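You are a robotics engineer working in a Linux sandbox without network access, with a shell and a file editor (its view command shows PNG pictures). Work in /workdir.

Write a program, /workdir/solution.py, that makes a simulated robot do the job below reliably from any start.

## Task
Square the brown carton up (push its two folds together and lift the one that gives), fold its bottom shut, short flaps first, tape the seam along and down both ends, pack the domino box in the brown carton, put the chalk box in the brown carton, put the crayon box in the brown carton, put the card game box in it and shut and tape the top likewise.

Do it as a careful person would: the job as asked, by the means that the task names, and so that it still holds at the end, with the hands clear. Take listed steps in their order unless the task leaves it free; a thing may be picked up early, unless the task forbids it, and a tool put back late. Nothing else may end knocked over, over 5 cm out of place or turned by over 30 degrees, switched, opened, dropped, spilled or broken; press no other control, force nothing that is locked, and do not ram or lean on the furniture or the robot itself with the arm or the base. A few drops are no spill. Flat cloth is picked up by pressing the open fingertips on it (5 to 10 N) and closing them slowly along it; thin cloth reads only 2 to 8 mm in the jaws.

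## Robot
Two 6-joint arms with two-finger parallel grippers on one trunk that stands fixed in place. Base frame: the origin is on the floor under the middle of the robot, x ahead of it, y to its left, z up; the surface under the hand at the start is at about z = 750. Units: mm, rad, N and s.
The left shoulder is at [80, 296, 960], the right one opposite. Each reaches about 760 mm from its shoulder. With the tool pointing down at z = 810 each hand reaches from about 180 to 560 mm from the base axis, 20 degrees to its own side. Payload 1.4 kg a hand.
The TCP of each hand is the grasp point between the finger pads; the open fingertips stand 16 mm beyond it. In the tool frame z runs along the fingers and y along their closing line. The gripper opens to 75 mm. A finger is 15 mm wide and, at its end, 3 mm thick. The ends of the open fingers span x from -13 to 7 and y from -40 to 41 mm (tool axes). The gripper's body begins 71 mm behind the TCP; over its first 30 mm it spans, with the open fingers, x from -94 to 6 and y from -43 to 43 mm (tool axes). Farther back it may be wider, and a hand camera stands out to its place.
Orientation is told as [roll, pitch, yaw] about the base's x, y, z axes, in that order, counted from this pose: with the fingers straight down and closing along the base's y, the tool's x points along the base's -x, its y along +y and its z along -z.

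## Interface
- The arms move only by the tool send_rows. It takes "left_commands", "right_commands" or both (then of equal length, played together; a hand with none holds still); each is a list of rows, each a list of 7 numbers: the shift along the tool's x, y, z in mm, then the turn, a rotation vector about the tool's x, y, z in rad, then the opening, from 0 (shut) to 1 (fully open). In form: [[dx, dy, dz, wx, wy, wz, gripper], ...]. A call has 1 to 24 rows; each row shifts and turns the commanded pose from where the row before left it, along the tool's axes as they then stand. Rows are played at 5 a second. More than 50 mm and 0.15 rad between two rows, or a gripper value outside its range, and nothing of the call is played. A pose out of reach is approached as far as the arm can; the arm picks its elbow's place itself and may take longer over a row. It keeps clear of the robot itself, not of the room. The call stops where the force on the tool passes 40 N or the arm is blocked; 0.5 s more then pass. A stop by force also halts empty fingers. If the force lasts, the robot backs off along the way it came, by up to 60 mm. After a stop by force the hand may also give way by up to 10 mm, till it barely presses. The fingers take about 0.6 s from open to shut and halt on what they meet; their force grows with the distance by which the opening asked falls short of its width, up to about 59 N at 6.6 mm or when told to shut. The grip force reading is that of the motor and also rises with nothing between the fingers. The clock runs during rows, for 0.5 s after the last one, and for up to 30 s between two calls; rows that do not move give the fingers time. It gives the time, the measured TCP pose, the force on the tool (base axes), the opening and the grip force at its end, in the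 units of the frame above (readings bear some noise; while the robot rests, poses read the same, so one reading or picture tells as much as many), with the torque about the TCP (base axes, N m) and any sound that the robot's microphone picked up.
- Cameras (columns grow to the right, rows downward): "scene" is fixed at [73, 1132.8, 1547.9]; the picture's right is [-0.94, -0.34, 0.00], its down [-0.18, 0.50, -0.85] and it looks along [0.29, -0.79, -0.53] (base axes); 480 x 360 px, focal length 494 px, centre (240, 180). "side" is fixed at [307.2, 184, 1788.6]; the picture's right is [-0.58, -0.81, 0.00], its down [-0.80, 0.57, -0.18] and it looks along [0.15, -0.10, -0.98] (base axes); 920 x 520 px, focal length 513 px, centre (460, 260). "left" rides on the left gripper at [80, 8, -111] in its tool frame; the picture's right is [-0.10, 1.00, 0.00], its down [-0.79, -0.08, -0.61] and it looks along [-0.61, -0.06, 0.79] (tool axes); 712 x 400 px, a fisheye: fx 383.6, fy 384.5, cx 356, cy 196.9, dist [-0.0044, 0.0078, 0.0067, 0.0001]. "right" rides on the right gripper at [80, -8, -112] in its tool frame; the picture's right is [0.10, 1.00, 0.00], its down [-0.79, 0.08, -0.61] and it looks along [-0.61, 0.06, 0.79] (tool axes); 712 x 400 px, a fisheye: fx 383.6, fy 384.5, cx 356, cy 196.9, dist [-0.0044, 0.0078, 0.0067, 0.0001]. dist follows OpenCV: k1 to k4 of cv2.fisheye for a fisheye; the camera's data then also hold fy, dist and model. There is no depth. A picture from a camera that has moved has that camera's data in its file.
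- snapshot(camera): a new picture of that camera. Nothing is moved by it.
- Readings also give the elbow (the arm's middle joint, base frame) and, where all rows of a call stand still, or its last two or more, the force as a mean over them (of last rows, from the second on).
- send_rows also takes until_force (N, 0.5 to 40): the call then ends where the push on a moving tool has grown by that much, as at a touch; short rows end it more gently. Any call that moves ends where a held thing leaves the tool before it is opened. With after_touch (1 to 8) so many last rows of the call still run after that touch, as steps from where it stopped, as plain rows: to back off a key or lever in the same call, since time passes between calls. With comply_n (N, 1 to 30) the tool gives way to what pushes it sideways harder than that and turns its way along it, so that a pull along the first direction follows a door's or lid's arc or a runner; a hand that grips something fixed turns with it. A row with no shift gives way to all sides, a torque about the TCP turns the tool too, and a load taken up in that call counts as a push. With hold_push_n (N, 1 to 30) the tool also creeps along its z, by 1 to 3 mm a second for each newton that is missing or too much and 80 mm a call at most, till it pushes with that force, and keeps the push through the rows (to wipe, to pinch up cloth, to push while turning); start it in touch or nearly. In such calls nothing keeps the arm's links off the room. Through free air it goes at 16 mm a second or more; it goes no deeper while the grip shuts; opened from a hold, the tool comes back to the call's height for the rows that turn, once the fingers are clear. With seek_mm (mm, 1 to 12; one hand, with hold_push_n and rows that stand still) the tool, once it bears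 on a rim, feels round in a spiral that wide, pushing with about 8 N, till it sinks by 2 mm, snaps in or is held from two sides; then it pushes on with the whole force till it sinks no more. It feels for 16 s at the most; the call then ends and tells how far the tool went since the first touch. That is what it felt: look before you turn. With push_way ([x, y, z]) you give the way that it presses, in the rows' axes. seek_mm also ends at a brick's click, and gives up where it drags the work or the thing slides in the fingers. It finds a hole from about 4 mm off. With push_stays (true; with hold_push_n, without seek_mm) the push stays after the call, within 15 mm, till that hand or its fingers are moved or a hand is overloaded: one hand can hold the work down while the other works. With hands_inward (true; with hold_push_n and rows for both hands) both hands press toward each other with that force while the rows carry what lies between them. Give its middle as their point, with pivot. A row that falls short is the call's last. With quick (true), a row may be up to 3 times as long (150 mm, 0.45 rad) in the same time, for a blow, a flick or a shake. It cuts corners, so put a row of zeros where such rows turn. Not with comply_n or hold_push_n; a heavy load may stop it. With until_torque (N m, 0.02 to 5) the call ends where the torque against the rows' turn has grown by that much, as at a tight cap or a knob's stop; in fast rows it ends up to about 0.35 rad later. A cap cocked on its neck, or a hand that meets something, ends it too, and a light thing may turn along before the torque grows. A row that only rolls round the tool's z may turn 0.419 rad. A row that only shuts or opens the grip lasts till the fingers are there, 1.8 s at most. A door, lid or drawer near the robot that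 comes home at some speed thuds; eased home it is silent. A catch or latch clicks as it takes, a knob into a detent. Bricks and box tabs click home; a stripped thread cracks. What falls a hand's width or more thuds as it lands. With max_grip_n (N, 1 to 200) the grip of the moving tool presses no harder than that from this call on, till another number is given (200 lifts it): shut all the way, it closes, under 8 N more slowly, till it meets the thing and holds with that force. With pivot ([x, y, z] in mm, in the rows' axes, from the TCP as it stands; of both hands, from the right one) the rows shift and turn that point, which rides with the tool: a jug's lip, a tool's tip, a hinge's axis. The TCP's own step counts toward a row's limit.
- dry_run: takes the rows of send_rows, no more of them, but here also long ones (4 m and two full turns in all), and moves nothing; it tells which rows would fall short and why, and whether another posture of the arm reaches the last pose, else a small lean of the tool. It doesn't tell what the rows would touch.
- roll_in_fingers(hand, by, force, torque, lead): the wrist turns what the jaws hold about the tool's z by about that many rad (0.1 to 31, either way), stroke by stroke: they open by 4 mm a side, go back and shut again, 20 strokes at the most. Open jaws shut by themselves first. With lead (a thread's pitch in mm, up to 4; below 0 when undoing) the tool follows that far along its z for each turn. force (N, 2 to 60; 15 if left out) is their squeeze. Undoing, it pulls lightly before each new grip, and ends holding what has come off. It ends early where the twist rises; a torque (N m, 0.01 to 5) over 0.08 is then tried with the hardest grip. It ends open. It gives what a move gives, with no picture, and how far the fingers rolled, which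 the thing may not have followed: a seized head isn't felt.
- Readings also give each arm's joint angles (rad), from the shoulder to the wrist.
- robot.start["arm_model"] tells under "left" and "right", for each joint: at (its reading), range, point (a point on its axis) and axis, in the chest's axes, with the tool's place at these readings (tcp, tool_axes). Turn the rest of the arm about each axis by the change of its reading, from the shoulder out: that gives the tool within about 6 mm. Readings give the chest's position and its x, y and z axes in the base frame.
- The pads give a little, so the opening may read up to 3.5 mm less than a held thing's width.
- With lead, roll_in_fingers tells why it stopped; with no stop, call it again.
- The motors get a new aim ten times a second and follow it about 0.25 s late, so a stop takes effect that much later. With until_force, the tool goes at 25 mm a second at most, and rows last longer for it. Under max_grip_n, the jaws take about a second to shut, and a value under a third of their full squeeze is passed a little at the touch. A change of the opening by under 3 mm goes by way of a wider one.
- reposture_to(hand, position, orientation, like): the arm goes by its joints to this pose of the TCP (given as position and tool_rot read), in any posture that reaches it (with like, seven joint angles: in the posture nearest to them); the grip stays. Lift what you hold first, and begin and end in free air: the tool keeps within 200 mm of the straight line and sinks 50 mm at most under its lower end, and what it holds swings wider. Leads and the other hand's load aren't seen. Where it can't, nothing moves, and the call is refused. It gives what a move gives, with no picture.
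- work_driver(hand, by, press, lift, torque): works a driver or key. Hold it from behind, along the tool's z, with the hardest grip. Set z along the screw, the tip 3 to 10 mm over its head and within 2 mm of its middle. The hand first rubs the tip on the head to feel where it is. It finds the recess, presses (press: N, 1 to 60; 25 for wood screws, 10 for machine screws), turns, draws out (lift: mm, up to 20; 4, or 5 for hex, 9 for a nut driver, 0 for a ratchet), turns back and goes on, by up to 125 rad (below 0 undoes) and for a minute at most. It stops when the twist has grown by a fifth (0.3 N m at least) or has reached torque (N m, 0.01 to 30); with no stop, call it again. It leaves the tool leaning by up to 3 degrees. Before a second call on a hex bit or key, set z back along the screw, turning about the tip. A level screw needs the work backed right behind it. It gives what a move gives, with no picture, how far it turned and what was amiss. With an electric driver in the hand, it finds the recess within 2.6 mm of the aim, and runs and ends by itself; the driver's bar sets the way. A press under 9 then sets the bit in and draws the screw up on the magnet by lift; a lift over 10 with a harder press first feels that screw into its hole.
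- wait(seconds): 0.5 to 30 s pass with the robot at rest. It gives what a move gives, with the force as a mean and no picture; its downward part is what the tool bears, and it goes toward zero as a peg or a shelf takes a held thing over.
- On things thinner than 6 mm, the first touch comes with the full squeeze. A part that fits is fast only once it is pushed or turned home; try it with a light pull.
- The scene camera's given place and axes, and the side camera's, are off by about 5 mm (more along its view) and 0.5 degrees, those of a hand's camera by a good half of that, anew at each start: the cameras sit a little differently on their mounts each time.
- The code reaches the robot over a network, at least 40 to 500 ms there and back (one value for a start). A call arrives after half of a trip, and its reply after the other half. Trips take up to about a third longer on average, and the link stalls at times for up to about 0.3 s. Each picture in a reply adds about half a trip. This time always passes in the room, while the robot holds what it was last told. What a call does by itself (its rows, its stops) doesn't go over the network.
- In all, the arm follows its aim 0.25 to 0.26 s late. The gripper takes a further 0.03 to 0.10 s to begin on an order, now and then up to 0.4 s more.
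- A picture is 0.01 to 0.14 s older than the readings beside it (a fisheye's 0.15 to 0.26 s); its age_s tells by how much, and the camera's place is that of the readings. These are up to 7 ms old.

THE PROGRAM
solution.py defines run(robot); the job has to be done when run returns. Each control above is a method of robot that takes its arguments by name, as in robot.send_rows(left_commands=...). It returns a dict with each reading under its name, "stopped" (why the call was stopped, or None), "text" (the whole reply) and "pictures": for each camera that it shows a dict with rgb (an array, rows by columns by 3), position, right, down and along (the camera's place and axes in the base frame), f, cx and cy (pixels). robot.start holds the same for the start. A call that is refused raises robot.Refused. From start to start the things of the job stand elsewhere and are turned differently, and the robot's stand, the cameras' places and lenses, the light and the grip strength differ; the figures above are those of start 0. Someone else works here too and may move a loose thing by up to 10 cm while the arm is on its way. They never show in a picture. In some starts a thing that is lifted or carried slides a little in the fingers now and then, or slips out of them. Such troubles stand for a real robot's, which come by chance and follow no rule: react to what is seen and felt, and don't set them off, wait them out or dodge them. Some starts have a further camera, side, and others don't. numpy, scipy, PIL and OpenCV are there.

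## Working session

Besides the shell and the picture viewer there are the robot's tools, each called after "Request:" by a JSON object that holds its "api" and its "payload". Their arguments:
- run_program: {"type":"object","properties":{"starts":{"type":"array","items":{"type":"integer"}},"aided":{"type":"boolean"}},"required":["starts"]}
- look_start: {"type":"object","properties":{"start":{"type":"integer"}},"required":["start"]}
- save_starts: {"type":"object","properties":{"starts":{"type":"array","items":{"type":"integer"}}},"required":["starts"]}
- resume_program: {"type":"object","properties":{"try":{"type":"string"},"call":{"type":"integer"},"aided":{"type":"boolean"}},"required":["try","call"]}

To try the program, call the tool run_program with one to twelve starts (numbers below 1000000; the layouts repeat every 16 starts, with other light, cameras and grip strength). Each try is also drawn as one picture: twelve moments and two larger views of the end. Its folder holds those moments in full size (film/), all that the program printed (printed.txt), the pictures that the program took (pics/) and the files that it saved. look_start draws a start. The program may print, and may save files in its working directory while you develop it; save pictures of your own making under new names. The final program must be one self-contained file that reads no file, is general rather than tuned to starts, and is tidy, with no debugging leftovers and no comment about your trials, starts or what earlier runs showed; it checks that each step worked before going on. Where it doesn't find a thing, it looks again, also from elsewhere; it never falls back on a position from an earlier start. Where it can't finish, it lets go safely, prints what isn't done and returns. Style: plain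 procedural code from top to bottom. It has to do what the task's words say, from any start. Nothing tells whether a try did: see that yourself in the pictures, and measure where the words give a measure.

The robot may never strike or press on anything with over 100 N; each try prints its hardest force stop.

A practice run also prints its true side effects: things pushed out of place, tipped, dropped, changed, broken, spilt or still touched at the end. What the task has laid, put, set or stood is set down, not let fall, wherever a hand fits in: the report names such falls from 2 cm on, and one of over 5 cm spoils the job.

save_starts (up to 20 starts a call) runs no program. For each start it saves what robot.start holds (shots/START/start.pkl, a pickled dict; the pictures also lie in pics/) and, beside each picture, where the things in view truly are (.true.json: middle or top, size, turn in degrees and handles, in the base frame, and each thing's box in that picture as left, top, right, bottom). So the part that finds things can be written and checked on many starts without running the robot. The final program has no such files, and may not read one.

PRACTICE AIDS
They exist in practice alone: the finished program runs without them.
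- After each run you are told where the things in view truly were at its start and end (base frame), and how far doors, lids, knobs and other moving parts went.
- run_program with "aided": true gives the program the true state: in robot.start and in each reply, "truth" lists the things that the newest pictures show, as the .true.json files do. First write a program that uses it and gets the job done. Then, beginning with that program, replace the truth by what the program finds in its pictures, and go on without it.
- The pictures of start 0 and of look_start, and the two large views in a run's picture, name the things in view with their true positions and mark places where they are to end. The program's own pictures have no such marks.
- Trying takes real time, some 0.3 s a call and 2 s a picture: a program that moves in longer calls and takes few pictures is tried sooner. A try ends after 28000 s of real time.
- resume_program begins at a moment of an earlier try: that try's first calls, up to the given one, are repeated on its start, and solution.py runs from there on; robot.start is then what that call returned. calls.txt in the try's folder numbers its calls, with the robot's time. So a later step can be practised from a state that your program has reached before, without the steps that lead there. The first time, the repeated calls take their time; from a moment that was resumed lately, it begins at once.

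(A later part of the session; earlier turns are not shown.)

```bash
cd /workdir; sed -n 1,520p src/c_steps.py
```

```text
# ---------------------------------------------------------------- setbacks

def back_off():
    """Take both hands up and away from the work, and put what they still hold back where they took it."""
    for hand in HANDS:
        if jaw_width(hand) < 12 or not len(arms['held'][hand]):
            arms['load'][hand], arms['held'][hand] = None, []
            with suppress(Stopped):
                set_jaws(hand, min(1., jaw_width(hand) / 75 + 0.25))
    for hand in HANDS:
        aim = arms['aim'][hand]
        if aim[0][2] < 1000:
            with suppress(Stopped):
                move(step=15, **{hand: [backed(aim, 25), hover(hand, backed(aim, 25), max(50., world['bulk'][3] + 30 - aim[0][2]))]})
        regain_pose(hand)
    if arms['load']['right']:
        put_gun_down()
    for hand in HANDS:
        if len(arms['held'][hand]):
            set_box_down(hand, arms['source'][hand])
    withdraw(*HANDS)


def attempt(step, *details):
    """Carry out a step; if it is cut short, get clear so that it can be tried again."""
    try:
        step(*details)
    except Stopped:
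        try:
            back_off()
        except Stopped:
            back_off()


# ---------------------------------------------------------------- loose boxes

def outline(centre, yaw, size, spacing=15.):
    xs = np.linspace(-size[0] / 2, size[0] / 2, int(size[0] / spacing) + 2)
    ys = np.linspace(-size[1] / 2, size[1] / 2, int(size[1] / spacing) + 2)
    return flat(centre) + np.array([(x, y, 0) for x in xs for y in ys]) @ about_z(yaw).T


def gap(points, area):
    """How far the nearest of the points lies outside a rectangle (centre, yaw, size)."""
    centre, yaw, size = area
    beyond = np.abs((points - centre) @ about_z(yaw))[..., :2] - np.array(size[:2]) / 2
    return (np.linalg.norm(np.maximum(beyond, 0), axis=-1) + np.minimum(beyond.max(axis=-1), 0)).min(axis=-1)


def on_board(points):
    centre, yaw = world['board']
    return (np.array(BOARD_SIZE) / 2 - np.abs((points - centre) @ about_z(yaw))[..., :2]).min(axis=(-1, -2))


def box_areas(but=None):
    return [(*world['boxes'][name], world['sizes'][name]) for name in world['boxes'] if name != but]


def gun_areas(hub, yaw):
    turn = about_z(yaw)
    return [(hub, yaw, (112, 112)), (hub + turn @ vec(80, -42, 0), yaw - 25, (95, 55)),
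            (hub + turn @ vec(-115, -25, 0), yaw, (135, 30))]


def work_areas():
    """Where the carton is tipped and turned, and the gap before it that is too narrow for a hand."""
    spot = world['spot']
    return [(spot, 90, (236, 268)), (spot, 122, (240, 180)), (spot, TAPING_HEADING, (240, 180)),
            (spot + vec(0, -235, 0), 0, (150, 70)), (vec(175, spot[1], 0), 0, (70, 260))]


def box_tool(yaw, pitch=0., tilt=0.):
    """Tool axes over a box, with the camera toward yaw and lowered by pitch."""
    return about_z(yaw) @ about_x(tilt) @ about_y(pitch) @ np.diag([1., -1., -1.])


def box_grip(name, centre, yaw, pitch, tilt, along):
    _, width, height = world['sizes'][name]
    return (flat(centre) + heading(yaw) * along + UP * (BOARD_TOP + max(height, 28) - 1),
            box_tool(yaw, pitch, tilt), min(1., (width + 26) / 75), ZERO)


def hand_room(aim, bulk, but):
    """Free room round a hand that is down on the board."""
    tips = aim[0] + block((-26, -aim[2] * 37.5 - 6, 0), (7, aim[2] * 37.5 + 6, 0)) @ aim[1].T
    hand = aim[0] + HAND_OUTLINE @ aim[1].T
    return min([gap(tips, area) for area in box_areas(but) + gun_areas(*world['gun'])]
               + [distance_to_block(hand, *bulk).min() - 12, distance_to_block(hand, *left_fence()).min() - 12,
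                  (distance_to_block(hand, *BEAM) - np.where(HAND_OUTLINE[:, 0] < -40, 34, 14)).min(),
                  distance_to_block(tips, *BEAM).min() - 22])


def choose_grip(name, centre, yaw, packing, hands, bulk):
    """The cost, hand and attitude (yaw, pitch, tilt) of the best grip on a box, or None."""
    along, wanted = grip_style(name, packing)
    choices = []
    for hand in hands:
        for way in (yaw, yaw + 180):
            for pitch, tilt in sorted(((pitch, tilt) for pitch in (-8, 0, 8, 14, 20) for tilt in (0, 6, -6, 12, -12)),
                                      key=lambda angles: abs(angles[0] - wanted) + 2 * abs(angles[1])):
                aim = box_grip(name, centre, way, pitch, tilt, along)
                if margin(hand, aim) > 0.12 and hand_room(aim, bulk, name) > 0:
                    cost = abs(pitch - wanted) + 2 * abs(tilt) + np.linalg.norm(flat(centre - ARM_BASE[hand])) / 10
                    choices.append((cost - 10 * min(margin(hand, aim), 0.4), hand, (way, pitch, tilt)))
                    break
    return min(choices, default=None)


def grip_style(name, packing):
    """How far from its middle a box is held, and the hand's pitch.

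    To be packed it is held by one end, so that the other hangs lower and is set down first.
    """
    return (BOXES[name][0] / 2 - 15, PACKING[name][1]) if packing else (0., 0)


def hover(hand, aim, height):
    return within_reach(hand, shifted(aim, UP * height))


def approach(hand, aim, height):
    make_way(hand, aim[0])
    swing(**{hand: hover(hand, aim, height + 30)})
    move(rest=1, **{hand: [hover(hand, aim, height)]})


def lift_away(hand):
    move(step=40, **{hand: [hover(hand, arms['aim'][hand], 80)]})


def box_stays(name, hand, slack):
    expected = world['boxes'][name][0]
    return see_box(name, hand) and np.linalg.norm(world['boxes'][name][0] - expected) < slack


def pushing_aims(name, way, travel, clearance):
    """A hand that can come down behind a box and push it, and its aims from and to; or None."""
    centre, yaw = world['boxes'][name]
    rear = (outline(ZERO, yaw, world['sizes'][name]) @ way).min()
    for turn, pitch, hand in product((0, 180, 90, -90, 30, -30, 150, -150, 60, -60, 120, -120), (12, -8), HANDS):
        tool = box_tool(bearing(way) + turn, pitch)
        behind = centre + way * (rear - (block((-13, -13, 0), (7, 13, 0)) @ tool.T @ way).max()) + UP * (BOARD_TOP + 10)
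        aims = [within_reach(hand, fingertip(behind + way * spot, tool, 0.25, edge=0)) for spot in (-clearance, travel)]
        if aims[0][1][2, 2] < -0.6 and all(margin(hand, aim) > 0.1 and hand_room(aim, world['bulk'], name) > 0 for aim in aims):
            return hand, *aims
    return None


def push_box(name, packing):
    """Push a box that cannot be gripped where it lies to a place where it can."""
    centre, yaw = world['boxes'][name]
    points = outline(centre, yaw, world['sizes'][name])
    others = box_areas(name) + gun_areas(*world['gun']) + [world['footprint']]
    choices = []
    for skew, travel in product(range(0, 360, 15), (30, 45, 60, 80, 110, 150)):
        shift = heading(yaw + skew) * travel
        room = min([gap(points + shift * share, area) for area in others for share in (0.5, 1)] + [on_board(points + shift) + 10])
        if room > 0:
            choices += [(travel + 2 * abs(wrapped(skew, 90)) - 5 * min(room, 15) - 6 * clearance, skew, travel, clearance)
                        for clearance in (15, 5, -10)]
    for _, skew, travel, clearance in sorted(choices):
        way = heading(yaw + skew)
        plan = (choose_grip(name, centre + way * travel * 0.85, yaw, packing, HANDS, world['bulk'])
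                and pushing_aims(name, way, travel, clearance))
        if plan:
            hand, start, end = plan
            approach(hand, (*start[:2], 1., ZERO), 80)
            if box_stays(name, hand, 12):
                above = hover(hand, shifted(start, world['boxes'][name][0] - centre), 45)
                move(**{hand: [above]})
                move(step=12, **{hand: [shifted(start, world['boxes'][name][0] - centre + flat(settle(hand, above)))]})
                move(step=12, rest=1, **{hand: [end]})
                world['boxes'][name] = centre + way * travel, yaw
            lift_away(hand)
            withdraw(hand)
            return
    raise Trouble(f'the {name} is out of reach')


def holds_box(name, hand):
    return -6 < jaw_width(hand) - world['sizes'][name][1] < 4


def grip_box(name, hand, attitude, along):
    """Come down on a box, looking on the way whether it still lies there, and lift it; gives whether that worked."""
    def grip():
        centre, yaw = world['boxes'][name]
        return box_grip(name, centre, attitude[0] + wrapped(yaw - attitude[0], 180), *attitude[1:], along)

    approach(hand, grip(), 100)
    if not box_stays(name, hand, 30) or margin(hand, grip()) < 0 or hand_room(grip(), world['bulk'], name) < -10:
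        return False
    above = hover(hand, grip(), 40)
    move(**{hand: [above]})
    offset = flat(settle(hand, above))
    if not box_stays(name, hand, 7):
        return False
    aim = arms['source'][hand] = grip()
    move(step=15, rest=1, **{hand: [shifted(aim, offset)]})
    if (pose(hand)[0] - aim[0])[2] > 14:
        return False
    settle(hand, aim, 4.)
    set_jaws(hand, 0., BOX_GRIP)
    if not holds_box(name, hand):
        set_jaws(hand, aim[2])
        return False
    arms['held'][hand] = (box_corners(name, *world['boxes'][name]) - aim[0]) @ aim[1]
    move(step=20, **{hand: [hover(hand, (*aim[:2], 0., ZERO), 55)]})
    if not holds_box(name, hand):
        raise Stopped(f'the {name} has slipped')
    return True


def pick_box(name, packing, hands=HANDS):
    """Grip a box and lift it; gives the hand and its pitch."""
    for _ in range(6):
        choice = (choose_grip(name, *world['boxes'][name], packing, hands, world['bulk'])
                  or choose_grip(name, *world['boxes'][name], packing, HANDS, world['bulk']))
        if choice is None:
            push_box(name, packing)
        else:
            _, hand, attitude = choice
            if grip_box(name, hand, attitude, grip_style(name, packing)[0]):
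                return hand, attitude[1]
            lift_away(hand)
            withdraw(hand)
        find_box(name)
    raise Trouble(f'the {name} could not be gripped')


def set_box_down(hand, aim):
    holding = (*aim[:2], 0., ZERO)
    approach(hand, holding, 60)
    move(step=15, rest=1, **{hand: [shifted(holding, flat(settle(hand, hover(hand, holding, 60))) - UP * 2)]})
    arms['held'][hand] = []
    set_jaws(hand, aim[2])
    lift_away(hand)
    withdraw(hand)


def parking_place(name, hand, pitch, areas):
    """The cost, centre and yaw of a free place outside the areas from which a box can later be packed."""
    start = world['boxes'][name][0]
    hub, gun_yaw = world['gun']
    solid = box_areas(name) + gun_areas(hub, gun_yaw)
    standing = world['spot'], 90, (LENGTH + 20, WIDTH + 20), BOARD_TOP + 175
    centres = outline(*world['board'], BOARD_SIZE, 15.)
    choices = []
    for yaw in range(0, 180, 15):
        points = centres[:, None] + outline(ZERO, yaw, world['sizes'][name], 25.)
        cost = (np.linalg.norm(centres - flat(start), axis=1) + 40 * np.maximum(0, 5 - on_board(points))
                - 40 * np.minimum(np.min([gap(points, area) for area in solid], axis=0), 20)
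                - 20 * np.minimum(np.min([gap(points, area) for area in areas], axis=0), 15)
                - 3 * np.minimum(gap(points, (hub - heading(gun_yaw) * 50, gun_yaw, (220, 110))), 50))
        choices += [(cost[k], tuple(centres[k]), yaw) for k in range(len(centres))
                    if np.linalg.norm(flat(centres[k] - ARM_BASE[hand])) < 530]
    for cost, centre, yaw in sorted(choices)[:1500]:
        for way in (yaw, yaw - 180):
            aim = box_grip(name, vec(*centre), way, pitch, 0, 0)
            if margin(hand, aim) > 0.2 and hand_room(aim, world['bulk'], name) > 0 and choose_grip(
                    name, vec(*centre), way, True, HANDS, standing):
                return cost, vec(*centre), way
    return np.inf, start, world['boxes'][name][1]


def move_box_clear(name, areas):
    hand = min(HANDS, key=lambda hand: parking_place(name, hand, 0, areas)[0])
    hand, pitch = pick_box(name, False, [hand])
    _, centre, yaw = parking_place(name, hand, pitch, areas)
    set_box_down(hand, box_grip(name, centre, yaw, pitch, 0, 0))


def clear_areas(areas, also_taken=()):
    """Move the boxes that lie in some areas out of them."""
    for name in BOXES:
        for slack in (0, 8, 16):
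            if min(gap(outline(*world['boxes'][name], world['sizes'][name]), area) for area in areas) < -slack:
                attempt(move_box_clear, name, areas + list(also_taken))
                find_box(name)


# ---------------------------------------------------------------- squaring up

def flat_area(centre, yaw, room=0.):
    """The flat carton, from the middle of the long wall that it lies on."""
    return centre - heading(yaw + 90) * 70, yaw, (241 + 2 * room, 340 + 2 * room)


def fold_areas(centre, yaw):
    """Where the fingers come down beside the flat carton's two folds."""
    turn = about_z(yaw)
    return [(centre + turn @ vec(0, 130, 0), yaw, (70, 60)), (centre + turn @ vec(45, 190, 0), yaw, (110, 80)),
            (centre + turn @ vec(20, -262, 0), yaw, (90, 44))]


def swept_areas(goal, goal_yaw):
    """Where the flat carton and the fingers pass on its way to a goal."""
    start, start_yaw, _ = world['tube']
    places = [(start + (goal - start) * share, start_yaw + (goal_yaw - start_yaw) * share) for share in (0, 0.5, 1)]
    return ([flat_area(*place, 12) for place in places[1:]]
            + [(centre + about_z(yaw) @ vec(8, side * 190 - 70, 0), yaw, (60, 44)) for centre, yaw in places for side in (1, -1)])


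def squaring_place():
    """The nearest place on the board where both arms have room and can push hard on the folds."""
    centre, yaw, _ = world['tube']
    board = world['board'][0]
    nearest = max(385., board[0] - 75)
    goal = vec(np.clip(centre[0], nearest, nearest + 20), np.clip(centre[1], -25, min(105., board[1] + 85)), 0)
    return (centre, yaw) if np.linalg.norm(goal - centre) < 22 and abs(yaw) < 7 else (goal, 0.)


def at_folds(centre, yaw, out=0., up=2., push=0., press=0.):
    """Upright shut fingers of both hands at the flat carton's two folds."""
    across = heading(yaw + 90)
    return {hand: within_reach(hand, fingertip(flat(centre) + across * (SIDE[hand] * (173 + out) - 70) + UP * (BOARD_TOP + up),
                                               box_tool(yaw + 180), 0., -across * SIDE[hand] * push - UP * press), -across)
            for hand in HANDS}


def hover_both(station, height):
    return {hand: hover(hand, aim, height) for hand, aim in station.items()}


def slide_flat_carton(goal, goal_yaw):
    """Take the flat carton lightly between its folds and draw it over the board."""
    centre, yaw, _ = world['tube']
    swing(**hover_both(at_folds(centre, yaw, 18), 110))
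    move_both([at_folds(centre, yaw, 18, 50)], step=25)
    if not tube_stays():
        raise Stopped('the carton has been moved')
    move_both([at_folds(centre, yaw, 18, 17)], step=25)
    move_both([at_folds(centre, yaw, 18, -4)], step=3.5)
    move_both([at_folds(centre, yaw, push=3, press=1.5), at_folds(centre, yaw, push=7, press=1)], step=6, rest=1)
    move_both([at_folds(centre + (goal - centre) * share, yaw + (goal_yaw - yaw) * share, up=5, push=7)
               for share in np.linspace(0, 1, 5)], step=10, rest=2)
    move_both([at_folds(goal, goal_yaw, up=4), at_folds(goal, goal_yaw, 14, 10)], step=12)
    move_both([hover_both(at_folds(goal, goal_yaw, 18), 90)])
    world['tube'] = goal, goal_yaw, 0.
    withdraw(*HANDS)


def corner_offset(angle):
    """From the right-hand fold on the board to the corner that rises, in the lying carton's axes."""
    return vec(0, -140 * cos(radians(angle)), 140 * sin(radians(angle)))


def at_left_fold(turn, point, force=ZERO, lean=48.):
    tool = turn @ about_x(-lean) @ np.diag([-1., 1., -1.])
    return within_reach('left', fingertip(point, tool, 0., turn @ force), -turn[:, 1])


def at_right_fold(turn, point, force=ZERO, risen=0.):
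    tool = turn @ axes(vec(0.05 + 0.35 * risen, 0.09, -1), vec(-1, 0, 0))
    return within_reach('right', fingertip(point, tool, 0., turn @ force), -turn[:, 1])


def left_fold():
    centre, yaw, _ = world['tube']
    return about_z(yaw), flat(centre) + UP * BOARD_TOP + heading(yaw + 90) * 100


def felt(hand, point, way):
    """The point, moved along a way to where the hand's fingers are."""
    return point + way * ((tip_position(hand) - point) @ way)


def open_tube(lean):
    """Push the two folds together and lift the right one, which gives, until the walls stand."""
    turn, fold = left_fold()
    across = turn[:, 1]

    def left(point, force=ZERO):
        return at_left_fold(turn, point, force, lean)

    def lower_to(height):
        move(step=25, left=[left(fold + across * 18 + UP * height)], right=[at_right_fold(turn, corner - across * 18 + UP * height)])

    corner = fold + turn @ (corner_offset(world['tube'][2]) - vec(0, 200, 0)) * vec(1, 1, 0)
    swing(left=left(fold + across * 18 + UP * 110), right=at_right_fold(turn, corner - across * 18 + UP * 110))
    lower_to(50)
    if not tube_stays():
        raise Stopped('the carton has been moved')
    lower_to(17)
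    move(step=3.5, left=[left(fold + across * 18 - UP * 5)], right=[at_right_fold(turn, corner - across * 18 - UP * 4)])
    move(step=6, rest=1, left=[left(fold + UP * 2, vec(0, -4, -2.5))], right=[at_right_fold(turn, corner + UP * 2, vec(0, 4, -1.5))])
    fold, corner = felt('left', fold, across), felt('right', corner, across)
    if abs((fold - corner) @ across - 342) > 16:
        raise Stopped('the folds are not between the hands')

    def raise_corner(stations, step):
        lefts, rights = [], []
        for angle, push in stations:
            way = unit(vec(0, 200, 0) - corner_offset(angle))
            lefts.append(left(fold + UP * 2, vec(0, -push * way[1], -2)))
            rights.append(at_right_fold(turn, corner + across * 140 + turn @ corner_offset(angle) + UP * (3 - angle / 8),
                                        way * push, min(1., angle / 70)))
        move(step=step, rest=1, left=lefts, right=rights)

    raise_corner(((0, 12),), 14)
    raise_corner(((4, 22), (5, 33), (5, 33), (7, 33), (9, 33), (9, 33), (15, 24), (22, 17), (30, 12), (42, 9)), 15)
    if np.linalg.norm(tip_position('left') - tip_position('right')) > 331:
        raise_corner(((22, 12), (3, 8)), 14)
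        lower_to(5)
        raise Stopped('the fold does not give')
    raise_corner(((60, 6), (78, 5), (95, 4.5)), 14)
    fold = felt('left', fold, across)
    move(step=16, rest=1, left=[left(fold + UP * 2, vec(0, 0, -2))],
         right=[at_right_fold(turn, fold + turn @ corner_offset(angle) - UP * 8 - across * (200 + back), ZERO, 1.)
                for angle, back in ((70, 0), (50, 5), (35, 15), (20, 30))])
    move(left=[left(fold + across * 20 + UP * 40), left(fold + across * 45 + UP * 90)], right=[hover('right', arms['aim']['right'], 70)])
    note_carton(LYING, [*(fold - across * 100)[:2], world['tube'][1], 50.])
    withdraw(*HANDS)


def set_creases(most):
    """Fold the walls well past square, so that they stay square when they spring back."""
    turn, fold = left_fold()
    across, sprung = turn[:, 1], world['tube'][2]
    tool = turn @ axes(vec(0.25, 0.58, -1), vec(-1, 0, 0))

    def hook(angle, force=ZERO, up=0., back=0.):
        lead = fold + turn @ corner_offset(angle) + UP * (7 + up) + across * (36 - 200 - back)
        return within_reach('right', fingertip(lead - tool[:, 1] * 21.5, tool, 40 / 75, turn @ force), -tool[:, 1])

    def prop(out, up, force=ZERO):
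        return at_left_fold(turn, fold + across * out + UP * up, force, 40.)

    swing(left=prop(45, 100), right=hook(sprung, up=65, back=15))
    move(left=[prop(20, 50), prop(14, 17)], right=[hook(sprung, up=45, back=15), hook(sprung, up=25, back=15)])
    move(step=4, left=[prop(10, -3)], right=[hook(sprung, up=3, back=15)])
    move(step=12, rest=1, left=[prop(2, 2, vec(0, 0, -2))], right=[hook(sprung, up=3)])
    move(step=12, rest=1, left=[prop(0, 2, vec(0, -3, -2))],
         right=[hook(angle, vec(0, 2, 0), 2) for angle in np.arange(sprung + 12, 75, 15)]
         + [hook(max(80, sprung), vec(0, 3, -1)), hook(95, vec(0, 3, -6))])
    fold = felt('left', fold, across) - across * 2
    move(step=20, rest=1, left=[prop(90, 75)], right=[hook(95, vec(0, 2, -6))])
    move(step=12, rest=1, right=[hook(angle, vec(0, 1.5, -6)) for angle in np.linspace(100, most, 4)])
    dwell(CREASE_TIME)
    move(step=12, rest=1, right=[hook(angle, -UP * push) for angle, push in ((120, 5), (112, 4), (95, 3))]
         + [hook(85, up=8, back=12), hook(75, up=30, back=25)])
    move(right=[hover('right', arms['aim']['right'], 50)])
    note_carton(LYING, [*(fold - across * 100)[:2], world['tube'][1], 85.])
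    withdraw(*HANDS)


def place_flat_carton():
    """Make room for the work and bring the flat carton to where it can be squared."""
    for _ in range(3):
        centre, yaw, _ = world['tube']
        goal, goal_yaw = squaring_place()
        swept = swept_areas(goal, goal_yaw) if goal is not centre else []
        clear_areas(work_areas() + fold_areas(goal, goal_yaw) + swept, [flat_area(centre, yaw)])
        if not swept:
            break
        attempt(slide_flat_carton, goal, goal_yaw)
        see_carton(LYING)


def square_up():
    leans, overs = [48, 48, 53, 44, 50, 46], [135, 142, 146]
    while world['tube'][2] < (80 if len(overs) > 1 else 74):
        if not leans or not overs:
            raise Trouble('the carton does not stay square')
        if world['tube'][2] < 15:
            place_flat_carton()
            attempt(open_tube, leans.pop(0))
        else:
            attempt(set_creases, overs.pop(0))
        see_carton(LYING)


# ---------------------------------------------------------------- turning the carton over

def pointing_in(hand):
    """Tool axes of a hand that points at the carton from its own side."""
    return leaning(heading(-92 * SIDE[hand]), 60) @ about_z(-60 * SIDE[hand])


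def clamp_aim(hand, centre, turn, force=0., out=0.):
    """A hand on its short wall: the right on two fingers that turn with the carton, the left on one point."""
    outward = turn[:, 1] * SIDE[hand]
    point = centre + outward * (LENGTH / 2 + 1 + out)
    if hand == 'left':
        return fingertip(point, pointing_in(hand), 0., -outward * force)
    forward = turn @ about_y(32)[:, 0]
    tool = axes(forward * sin(radians(32)) - outward * cos(radians(32)), -forward - outward)
    return fingertip(point, tool, 62 / 75, -outward * force, 4.)


def tip_over(centre, way, low, high):
    """Clamp the carton between its short walls, lift it, tip it a quarter forward and set it down.

    low and high are its extent from the centre: (ahead, up).
    """
    rise = max(0., BOARD_TOP + 88 - centre[2])
    centre, goal, yaw = centre + UP * rise, world['spot'] + vec(rise, 0, 0), way - 90
    corners = block((low[0], -LENGTH / 2, low[1] - rise), (high[0], LENGTH / 2, high[1] - rise))

    def clamps(middle, turn, force=0., out=0.):
        return {hand: clamp_aim(hand, middle, turn, force, out) for hand in HANDS}

    while abs(yaw) > 4 and margin('right', clamps(centre, about_z(yaw), out=38)['right']) < 0.08:
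        yaw *= 0.8
    turn = about_z(yaw)
    swing(**hover_both(clamps(centre, turn, out=38), 50))
    move_both([clamps(centre, turn, out=20)])
    move_both([clamps(centre, turn, 1.), clamps(centre, turn, CLAMP_FORCE)], step=6, rest=1)
    stations = []
    for share in np.linspace(0, 1, 11):
        turn = about_z(yaw * (1 - share) ** 2) @ about_y(90 * share)
        middle = flat(centre + (goal - centre) * share) + UP * (BOARD_TOP + 26 - (corners @ turn[2]).min())
        stations.append(clamps(middle, turn, CLAMP_FORCE))
    move_both(stations, step=22, rest=1)
    middle = middle - UP * 28
    move_both([clamps(middle, turn, CLAMP_FORCE), clamps(middle, turn, 1.)], step=6, rest=1)
    move_both([hover_both(clamps(middle, turn, out=15), 8), hover_both(clamps(middle, turn, out=35), 45)], step=12)
    world['carton'] = world['spot'], 90.
    world['bulk'] = world['spot'] + vec(high[1] + low[1], 0, 0) / 2, 0, (high[1] - low[1], LENGTH), BOARD_TOP + high[0] - low[0]
    withdraw(*HANDS)
```

```bash
cd /workdir; sed -n 520,1000p src/c_steps.py
```

```text
    withdraw(*HANDS)


def stand_bottom_up():
    for _ in range(3):
        centre, yaw, angle = world['tube']
        attempt(tip_over, centre + UP * (BOARD_TOP + 2) + about_z(yaw) @ corner_offset(angle) / 2, yaw + 90, (-121, -72), (121, 72))
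        see_carton(BOTTOM_UP_Z, LYING)
        if world['posture'] == BOTTOM_UP_Z:
            return
        square_up()
    raise Trouble('the carton does not stand')


def turn_crosswise(level):
    """Push at two opposite corners until the short walls face the arms again."""
    centre, start = world['carton']

    def corners(share, out=0., up=0.):
        way = start + (90 - start) * share
        middle = centre + (world['spot'] - centre) * share + UP * (level + up)
        return {hand: fingertip(middle + SIDE[hand] * (heading(way) * (LENGTH / 2 + 1 + out) + heading(way - 90) * 48 * np.sign(start - 90)),
                                pointing_in(hand)) for hand in HANDS}

    swing(**corners(0, 45, 60))
    move_both([corners(0, 25)])
    move_both([corners(share) for share in np.linspace(0, 1, 7)], step=10, rest=1)
    move_both([corners(1, 20), corners(1, 35, 60)], step=20)
    world['carton'] = world['spot'], 90.
    world['bulk'] = *world['carton'], (LENGTH, WIDTH), level + 53
    withdraw(*HANDS)


def turn_upright():
    repeat(turn_crosswise, BOTTOM_UP_Z, lambda: abs(world['carton'][1] - 90) / 12, 'the carton does not turn')
    for _ in range(5):
        centre, way = world['carton']
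        if world['posture'] == BOTTOM_UP_Z:
            attempt(tip_over, centre + UP * BOTTOM_UP_Z, way, (-73, -121), (73, 53))
            see_carton(ON_SIDE, BOTTOM_UP_Z)
        else:
            attempt(tip_over, centre - heading(way - 90) * 22 + UP * (BOARD_TOP + 73), way, (-99, -73), (75, 73))
            see_carton(UPRIGHT_Z, ON_SIDE)
        if world['posture'] == UPRIGHT_Z:
            return
    raise Trouble('the carton does not stand upright')


# ---------------------------------------------------------------- flaps

def carton_axes(level):
    """The middle of the upper rim, the way along the seam toward the near end, and the way across it."""
    centre, way = world['carton']
    return flat(centre) + UP * (level + HEIGHT / 2), heading(way), heading(way - 90)


def on_flap(hinge, inward, angle, tool, force=0., off=0.):
    """Shut fingers on the outside of a flap that is folded in by an angle."""
    c, s = cos(radians(angle)), sin(radians(angle))
    normal = UP * s - inward * c
    return fingertip(hinge + (UP * c + inward * s) * 55 + normal * (2 + off), tool, 0., -normal * force,
                     np.interp(angle, [30, 80], [-10, 4]))


def fold_short_flaps(level):
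    """Fold both in against each other and hold them well past level, so that they stay down."""
    rim, along, _ = carton_axes(level)
    pointing = {'left': heading(180 + max(90., bearing(along))), 'right': heading(min(90., bearing(along)))}

    def press(angle, force=0., off=0.):
        lean = np.interp(angle, [0, 45, 90, 125], [55, 45, 33, 28])
        return {hand: on_flap(rim + along * SIDE[hand] * LENGTH / 2, -along * SIDE[hand], angle,
                              leaning(pointing[hand], lean), force, off) for hand in HANDS}

    swing(**{hand: hover(hand, aim, 45) for hand, aim in press(0, off=45).items()})
    move_both([press(0, off=30)])
    move_both([press(0, off=5), press(20, 2), press(45, 4)], step=12, rest=1)
    move_both([press(70, 5), press(90, 5), press(110, 5), press(125, 4), press(136, 4)], step=12, rest=1)
    dwell(CREASE_TIME)
    move_both([press(110), press(90), press(70), press(45, off=5), press(20, off=40)], step=18)
    world['flaps'][level] = [0., 87., 0., 87.]
    withdraw(*HANDS)


def turn_for_taping(level):
    """Take the carton by a standing long flap and swing it round so that the gun can run along its seam."""
    def grip(centre, way, up, opening):
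        point = flat(centre) + UP * (level + HEIGHT / 2 + 48 + up) + heading(way - 90) * WIDTH / 2 + heading(way) * 30
        return within_reach('left', (point, leaning(-heading(way), 45), opening, ZERO), -heading(way))

    centre, way = world['carton']
    goal = world['spot']
    swing(left=grip(centre, way, 65, 0.8))
    move(step=20, rest=1, left=[grip(centre, way, 0, 0.8)])
    set_jaws('left', 0., 200)
    move(step=15, turn=0.1, rest=2, left=[grip(centre + (goal - centre) * k, way + (TAPING_HEADING - way) * k, 3 * (k < 1), 0.)
                                          for k in np.linspace(0, 1, 9)])
    set_jaws('left', 0.6)
    move(left=[grip(goal, TAPING_HEADING, 75, 0.6)])
    world['carton'] = goal, TAPING_HEADING
    world['bulk'] = *world['carton'], (LENGTH, WIDTH), level + 121
    withdraw('left')


def fold_long_flaps(level):
    """Fold both shut and hold them a while; they spring back about halfway."""
    rim, _, across = carton_axes(level)
    pointing = {'left': heading(265), 'right': across}

    def press(angle, force=0., off=0.):
        lean = np.interp(angle, [0, 90], [54, 50])
        return {hand: on_flap(rim + UP * 3.5 + across * SIDE[hand] * WIDTH / 2, -across * SIDE[hand], angle,
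                              leaning(pointing[hand], lean), force, off) for hand in HANDS}

    swing(**{hand: hover(hand, aim, 50) for hand, aim in press(0, off=50).items()})
    move_both([press(0, off=30)])
    for angle, force in ((5, 2), (20, 6), (35, 8), (50, 9), (65, 10), (80, 10), (92, 11)):
        move_both([press(angle, force)], step=10, rest=1)
    dwell(CREASE_TIME)
    move_both([press(70, 2), press(50, off=5), press(35, off=25)], step=15)
    world['flaps'][level] = [53., 88., 53., 88.]
    world['bulk'] = *world['carton'], (LENGTH, WIDTH), rim[2] + 50
    withdraw(*HANDS)


def repeat(step, level, miss, complaint):
    """Do a step on the standing carton until it is seen to miss its goal by little enough, 1 being the usual bound."""
    for bound in (1., 1.3, 1.7):
        attempt(step, level)
        see_carton(level)
        if miss() < bound:
            return
    raise Trouble(complaint)


def fold_flaps(level):
    repeat(fold_short_flaps, level, lambda: (90 - min(world['flaps'][level][1::2])) / 18, 'the short flaps do not stay folded')
    repeat(turn_for_taping, level, lambda: max(abs(world['carton'][1] - TAPING_HEADING) / 6,
                                               np.linalg.norm(world['carton'][0] - world['spot']) / 18), 'the carton does not turn')
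    repeat(fold_long_flaps, level, lambda: (55 - min(world['flaps'][level][::2])) / 17, 'the long flaps do not stay folded')


# ---------------------------------------------------------------- tape gun

def gun_grip(second):
    """The hand's place in the gun's axes: camera toward the handle's end, or, for taping, toward the roller."""
    if second:
        return GUN_HANDLE, axes(vec(sin(radians(15)), 0, -cos(radians(15))), vec(1, 0, 0))
    return GUN_HANDLE - vec(10, 0, 0), axes(vec(sin(radians(12)), 0, -cos(radians(12))), vec(-1, 0, 0))


def gun_aim(roller, gun, second=True, opening=0., force=ZERO):
    place, tool = gun_grip(second)
    return roller + gun @ place, gun @ tool, opening, force


def lying_gun_aim(hub, yaw, second, opening=0.):
    return gun_aim(flat(hub) + UP * GUN_LYING_Z - about_z(yaw) @ GUN_HUB, about_z(yaw), second, opening)


def roller_position():
    position, tool = pose('right')
    place, grip = gun_grip(True)
    return position - tool @ grip.T @ place


def holds_gun():
    return 15 < jaw_width('right') < 30


def bear_gun(second):
    place, tool = gun_grip(second)
    arms['load']['right'] = 3.7, tool.T @ (vec(-115, 55, 0) - place), tool.T @ -place
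    arms['held']['right'] = (GUN_OUTLINE - place) @ tool


def gun_stays(slack):
    expected = world['gun'][0]
    return see_gun() and np.linalg.norm(world['gun'][0] - expected) < slack


def grip_gun(second):
    """Look at the lying gun from above, grip its handle and lift it a little."""
    for _ in range(4):
        approach('right', lying_gun_aim(*world['gun'], False, 1.), 120)
        if gun_stays(30):
            aim = lying_gun_aim(*world['gun'], second, 0.75)
            swing(right=backed(aim, 90))
            move(right=[backed(aim, 45)])
            offset = flat(settle('right', backed(aim, 45)))
            if handle_stays():
                move(step=15, rest=2, right=[shifted(aim, offset - UP * 2)])
                set_jaws('right', 0., 200)
                if holds_gun():
                    world['gun home'] = world['gun home'] or world['gun']
                    bear_gun(second)
                    move(step=15, rest=1, right=[shifted(lying_gun_aim(*world['gun'], second), UP * 45)])
                    return
                set_jaws('right', 0.75)
            move(right=[backed(aim, 90)])
        lift_away('right')
        withdraw('right')
        find_gun()
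    raise Trouble('the tape gun could not be gripped')


def lay_gun(hub, yaw, second):
    aim = lying_gun_aim(hub, yaw, second)
    move(step=20, turn=0.1, right=[shifted(aim, UP * 45)])
    move(step=8, rest=1, right=[shifted(aim, flat(settle('right', shifted(aim, UP * 45))))])
    arms['load']['right'], arms['held']['right'] = None, []
    set_jaws('right', 0.)
    set_jaws('right', 0.75)
    move(right=[backed(arms['aim']['right'], 100)])
    world['gun'] = hub, yaw


def regrip_place():
    """A free place near the gun where it lies so turned that the hand can take it either way round."""
    hub, yaw = world['gun']
    taken = box_areas() + work_areas()
    choices = []
    for shift in outline(ZERO, 0, (200, 100), 20.):
        for turned in range(int(yaw), int(yaw) + 100, 5):
            if on_board((hub + shift)[None]) > 42 and min(
                    margin('right', lying_gun_aim(hub + shift, turned, second)) for second in (False, True)) > 0.2:
                points = np.vstack([outline(*area, 25.) for area in gun_areas(hub + shift, turned)])
                room = min(gap(points, area) for area in taken)
                choices.append((np.linalg.norm(shift) / 10 + (turned - yaw) / 3 - 2 * min(room, 25), tuple(hub + shift), turned))
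    if not choices:
        raise Trouble('there is no place to turn the tape gun')
    _, place, turned = min(choices)
    return vec(*place), turned


def take_gun():
    """Take the gun as it is held for taping, after turning it on the board if the hand cannot get round it."""
    for _ in range(3):
        if margin('right', lying_gun_aim(*world['gun'], True)) > 0.05:
            grip_gun(True)
            move(step=25, right=[shifted(arms['aim']['right'], UP * 90)])
            return
        grip_gun(False)
        lay_gun(*regrip_place(), False)
    raise Trouble('the tape gun could not be taken for taping')


def put_gun_down():
    swing(right=shifted(lying_gun_aim(*world['gun'], True), UP * 110))
    lay_gun(*world['gun'], True)
    lift_away('right')
    withdraw('right')


def carry_gun_home():
    grip_gun(False)
    lay_gun(*world['gun home'], False)
    lift_away('right')
    withdraw('right')


def put_gun_back():
    hub, yaw = world['gun home']
    for _ in range(3):
        attempt(carry_gun_home)
        find_gun()
        if np.linalg.norm(world['gun'][0] - hub) < 25 and abs(wrapped(world['gun'][1] - yaw)) < 15:
            return
    raise Trouble('the tape gun does not lie in its place')


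# ---------------------------------------------------------------- taping

def seam_aim(level, spot, height, pitch, push=0., press=0., offset=ZERO):
    """The roller at a spot along the seam and a height over it, pushing along the seam and pressing down."""
    rim, along, _ = carton_axes(level)
    c, s = cos(radians(pitch)), sin(radians(pitch))
    nose, back = -along * c - UP * s, UP * c - along * s
    return gun_aim(rim + along * spot + UP * (5.3 + height) + offset, np.column_stack([nose, back, np.cross(nose, back)]),
                   force=along * push - UP * press)


def astride_seam(level, up=0., force=ZERO):
    rim, along, _ = carton_axes(level)
    return fingertip(rim + along * 70 + UP * (5.2 + up), leaning(-along, 38), 0.9, force, 7.)


def beside_seam(level, up=0., force=ZERO):
    rim, along, across = carton_axes(level)
    return fingertip(rim + across * 53 + UP * (5.2 + up), leaning(about_z(-45) @ -along, 47) @ about_z(-50), 0., force, 7.)


def run_tape(level):
    """Roll one strip up the far end, along the seam and down the near end, and cut it."""
    ready = seam_aim(level, -150, 75, 80)
    move(rest=1, right=[ready])
    error = roller_error(look())
    rim, along, across = carton_axes(level)
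    lane, lead = -error, ZERO

    def roll(step, *stations, **hold):
        nonlocal lead
        move(step=step, rest=1, right=[seam_aim(level, *station, offset=lane + lead) for station in stations], **hold)
        lead = across * np.clip((lead - 0.7 * (roller_position() - rim - lane)) @ across, -15, 15)

    firm, against = [astride_seam(level, 0, -UP * 17)], [astride_seam(level, 0, -UP * 18 - along * 4)]
    swing(left=astride_seam(level, 75))
    move(step=10, rest=1, left=[astride_seam(level, 30)] + firm)
    roll(25, (-145, -52, 80))
    roll(10, (-122, -52, 80))
    roll(8, (-116, -52, 80, 6), left=against)
    lane = lane + along * np.clip((roller_position() - rim - lane) @ along + 115, -12, 12)
    roll(6, (-116, -25, 80, 6, -1))
    roll(6, (-116, 0, 80, 6, -1))
    roll(8, (-118, 4, 80, 1), (-120, 42, 78), left=firm)
    lane = lane - across * 3.5
    roll(8, (-106, 42, 76, 1))
    landing = -104 + max(0., -96 - (roller_position() - rim - lane) @ along)
    roll(6, (landing, 18, 76, 1))
    roll(6, (landing + 5, 12.5, 76, 1, 7))
    roll(6, (-68, 12.5, 76, 2, 7))
    firm, against = [beside_seam(level, 0, -UP * 15)], [beside_seam(level, 0, -UP * 18 + along * 4)]
    move(step=15, left=[astride_seam(level, 22)])
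    move(step=15, rest=1, left=[beside_seam(level, 25)] + firm)
    for spot, pitch in ((-35, 66), (-5, 57), (20, 51), (45, 47), (70, 45), (92, 44)):
        roll(8, (spot, 12.5, pitch, 2, 7))
    roll(8, (98, 18, 44), (130, 24, 44), (130, -8, 42))
    roll(6, (116, -8, 38, -7), left=against)
    roll(6, (116, -30, 38, -7, 1))
    roll(6, (116, -52, 38, -7, 1))
    roll(6, (116, -52, 52, -3))
    roll(10, (142, -50, 52), left=firm)
    roll(20, (135, 50, 52))
    move(step=20, left=[beside_seam(level, 20), backed(beside_seam(level, 20), 90)])
    move(right=[seam_aim(level, 0, 75, 60), ready])
    withdraw('left')


def apply_tape(level):
    take_gun()
    swing(right=seam_aim(level, -160, 75, 80))
    run_tape(level)
    put_gun_down()


def is_taped(level):
    """Whether tape is seen along the seam and down both ends; the right hand goes to look at the far end."""
    world['flaps'][level] = [90.] * 4
    views = see_carton(level)
    rim, along, across = carton_axes(level)
    swing(right=within_reach('right', (rim - along * 190 - across * 120 + UP * 85, box_tool(bearing(-across) + 45), 1., ZERO)))
    views += look(('right',))
    withdraw('right')
    lanes = [rim + across * aside for aside in (-8, 0, 8)]
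    stretches = [[lane + along * spot + UP * 5 for lane in lanes for spot in range(-90, 91, 15)]]
    stretches += [[lane + along * end * (LENGTH / 2 + 1) - UP * depth for lane in lanes for depth in (8, 14, 20)] for end in (1, -1)]
    world['debug'] = [colour_share(views, 'tape', np.array(points)) for points in stretches]
    return min(colour_share(views, 'tape', np.array(points)) for points in stretches) > 0.5


def tape_seam(level):
    for _ in range(3):
        attempt(apply_tape, level)
        if is_taped(level):
            return
        world['flaps'][level] = [53., 88., 53., 88.]
        see_carton(level)
        find_gun()
    raise Trouble('the tape does not lie as it should')


# ---------------------------------------------------------------- packing

def slot_aims(hand, slot, floor):
    """The way of a held box from above the open carton down to its slot, as deep as the hand's camera clears the flaps."""
    rim, along, across = carton_axes(UPRIGHT_Z)
    way = bearing(-across)

    def at(share, z, aside):
        tool = box_tool(way, 0, -12 * share * slot / 58)
        return within_reach(hand, (flat(rim) + along * slot * share - across * aside + UP * z, tool, 0., ZERO))

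    underside = arms['held'][hand][::2]
    centred = -underside[:, 0].mean()
    low = max(BOARD_TOP + 62, BOARD_TOP + 6 + floor - (underside @ at(1, 820, 40)[1][2]).min())
    return [at(0.2, z, centred) for z in (1012, 975, 935)] + [at(0.2, 888, 40), at(0.3, 852, 40), at(1, 846, 39), at(1, low, 39)]


def put_in_carton(name):
    slot = PACKING[name][0]
    floor = 2 + sum(world['sizes'][other][2] for other in BOXES if other not in world['boxes'] and PACKING[other][0] == slot)
    hand, _ = pick_box(name, True)
    lift_away(hand)
    make_way(hand, world['carton'][0])
    aims = slot_aims(hand, slot, floor)
    swing(**{hand: aims[0]})
    offset = flat(settle(hand, aims[0]))
    move(step=15, **{hand: [shifted(aim, offset) for aim in aims[1:4]]})
    offset = flat(settle(hand, aims[3]))
    move(step=10, rest=1, **{hand: [shifted(aim, offset) for aim in aims[4:]]})
    offset = flat(settle(hand, aims[-1], 4.))
    opening = (world['sizes'][name][1] + 10) / 75
    arms['held'][hand] = []
    set_jaws(hand, opening)
    move(step=20, **{hand: [(*shifted(aim, offset)[:2], opening, ZERO) for aim in aims[-2::-1]]})


def is_packed(name):
    """Whether a box is seen in the carton by the nearer hand's camera, from one side or else from another."""
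    rim, _, across = carton_axes(UPRIGHT_Z)
    hand = min(HANDS, key=lambda hand: np.linalg.norm(arms['aim'][hand][0] - rim))
    inside = outline(*world['carton'], (LENGTH - 20, WIDTH - 20), 8.) + UP * (BOARD_TOP + 35)
    make_way(hand, rim)
    for facing, pitch in ((bearing(-across), -30), (60 * SIDE[hand], -15)):
        swing(**{hand: within_reach(hand, (flat(rim) + heading(facing) * 20 + UP * 1012, box_tool(facing, pitch), 1., ZERO))})
        share = colour_share(look((hand, 'side')), name, inside)
        if share > 0.025:
            break
    withdraw(hand)
    world['debug'] = share
    return share > 0.025


def pack_box(name):
    for _ in range(4):
        attempt(put_in_carton, name)
        packed = is_packed(name)
        see_carton(UPRIGHT_Z)
        if packed:
            del world['boxes'][name]
            return
        find_box(name)
    raise Trouble(f'the {name} does not get into the carton')


# ---------------------------------------------------------------- the job

def prepare():
    survey()
    board = world['board'][0]
    world['spot'] = vec(max(405., board[0] - 95), min(15., board[1] + 85), 0)


def begin(robot):
    world.update({'board': None, 'spot': vec(405, 0, 0), 'boxes': {}, 'sizes': dict(BOXES), 'gun home': None,
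                  'tube': None, 'carton': None, 'bulk': NOTHING, 'shape': NO_SHAPE,
                  'flaps': {BOTTOM_UP_Z: [0.] * 4, UPRIGHT_Z: [0.] * 4}, 'faults': {camera: np.zeros(12) for camera in CAMERAS}})
    arms.update(robot=robot, reply=robot.start, cameras=list(robot.start['pictures']), astray=set(), sent={}, aim={}, source={},
                load={hand: None for hand in HANDS}, held={hand: [] for hand in HANDS})
    for hand in HANDS:
        accept_pose(hand, min(1., jaw_width(hand) / 75))


JOB = [('find the things', prepare),
       ('square the carton up', square_up),
       ('stand it bottom up', stand_bottom_up),
       ('fold the bottom shut', partial(fold_flaps, BOTTOM_UP_Z)),
       ('tape the bottom', partial(tape_seam, BOTTOM_UP_Z)),
       ('turn the carton upright', turn_upright),
       *[(f'pack the {name}', partial(pack_box, name)) for name in BOXES],
       ('fold the top shut', partial(fold_flaps, UPRIGHT_Z)),
       ('tape the top', partial(tape_seam, UPRIGHT_Z)),
       ('put the tape gun back', put_gun_back)]


def run(robot):
    begin(robot)
    for number, (_, step) in enumerate(JOB):
        try:
            step()
        except (Trouble, robot.Refused) as trouble:
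            with suppress(Trouble, robot.Refused):
                back_off()
            print(f'Gave up ({trouble}). Not done:', '; '.join(words for words, _ in JOB[number:]))
            return
    print('All steps are done.')
```

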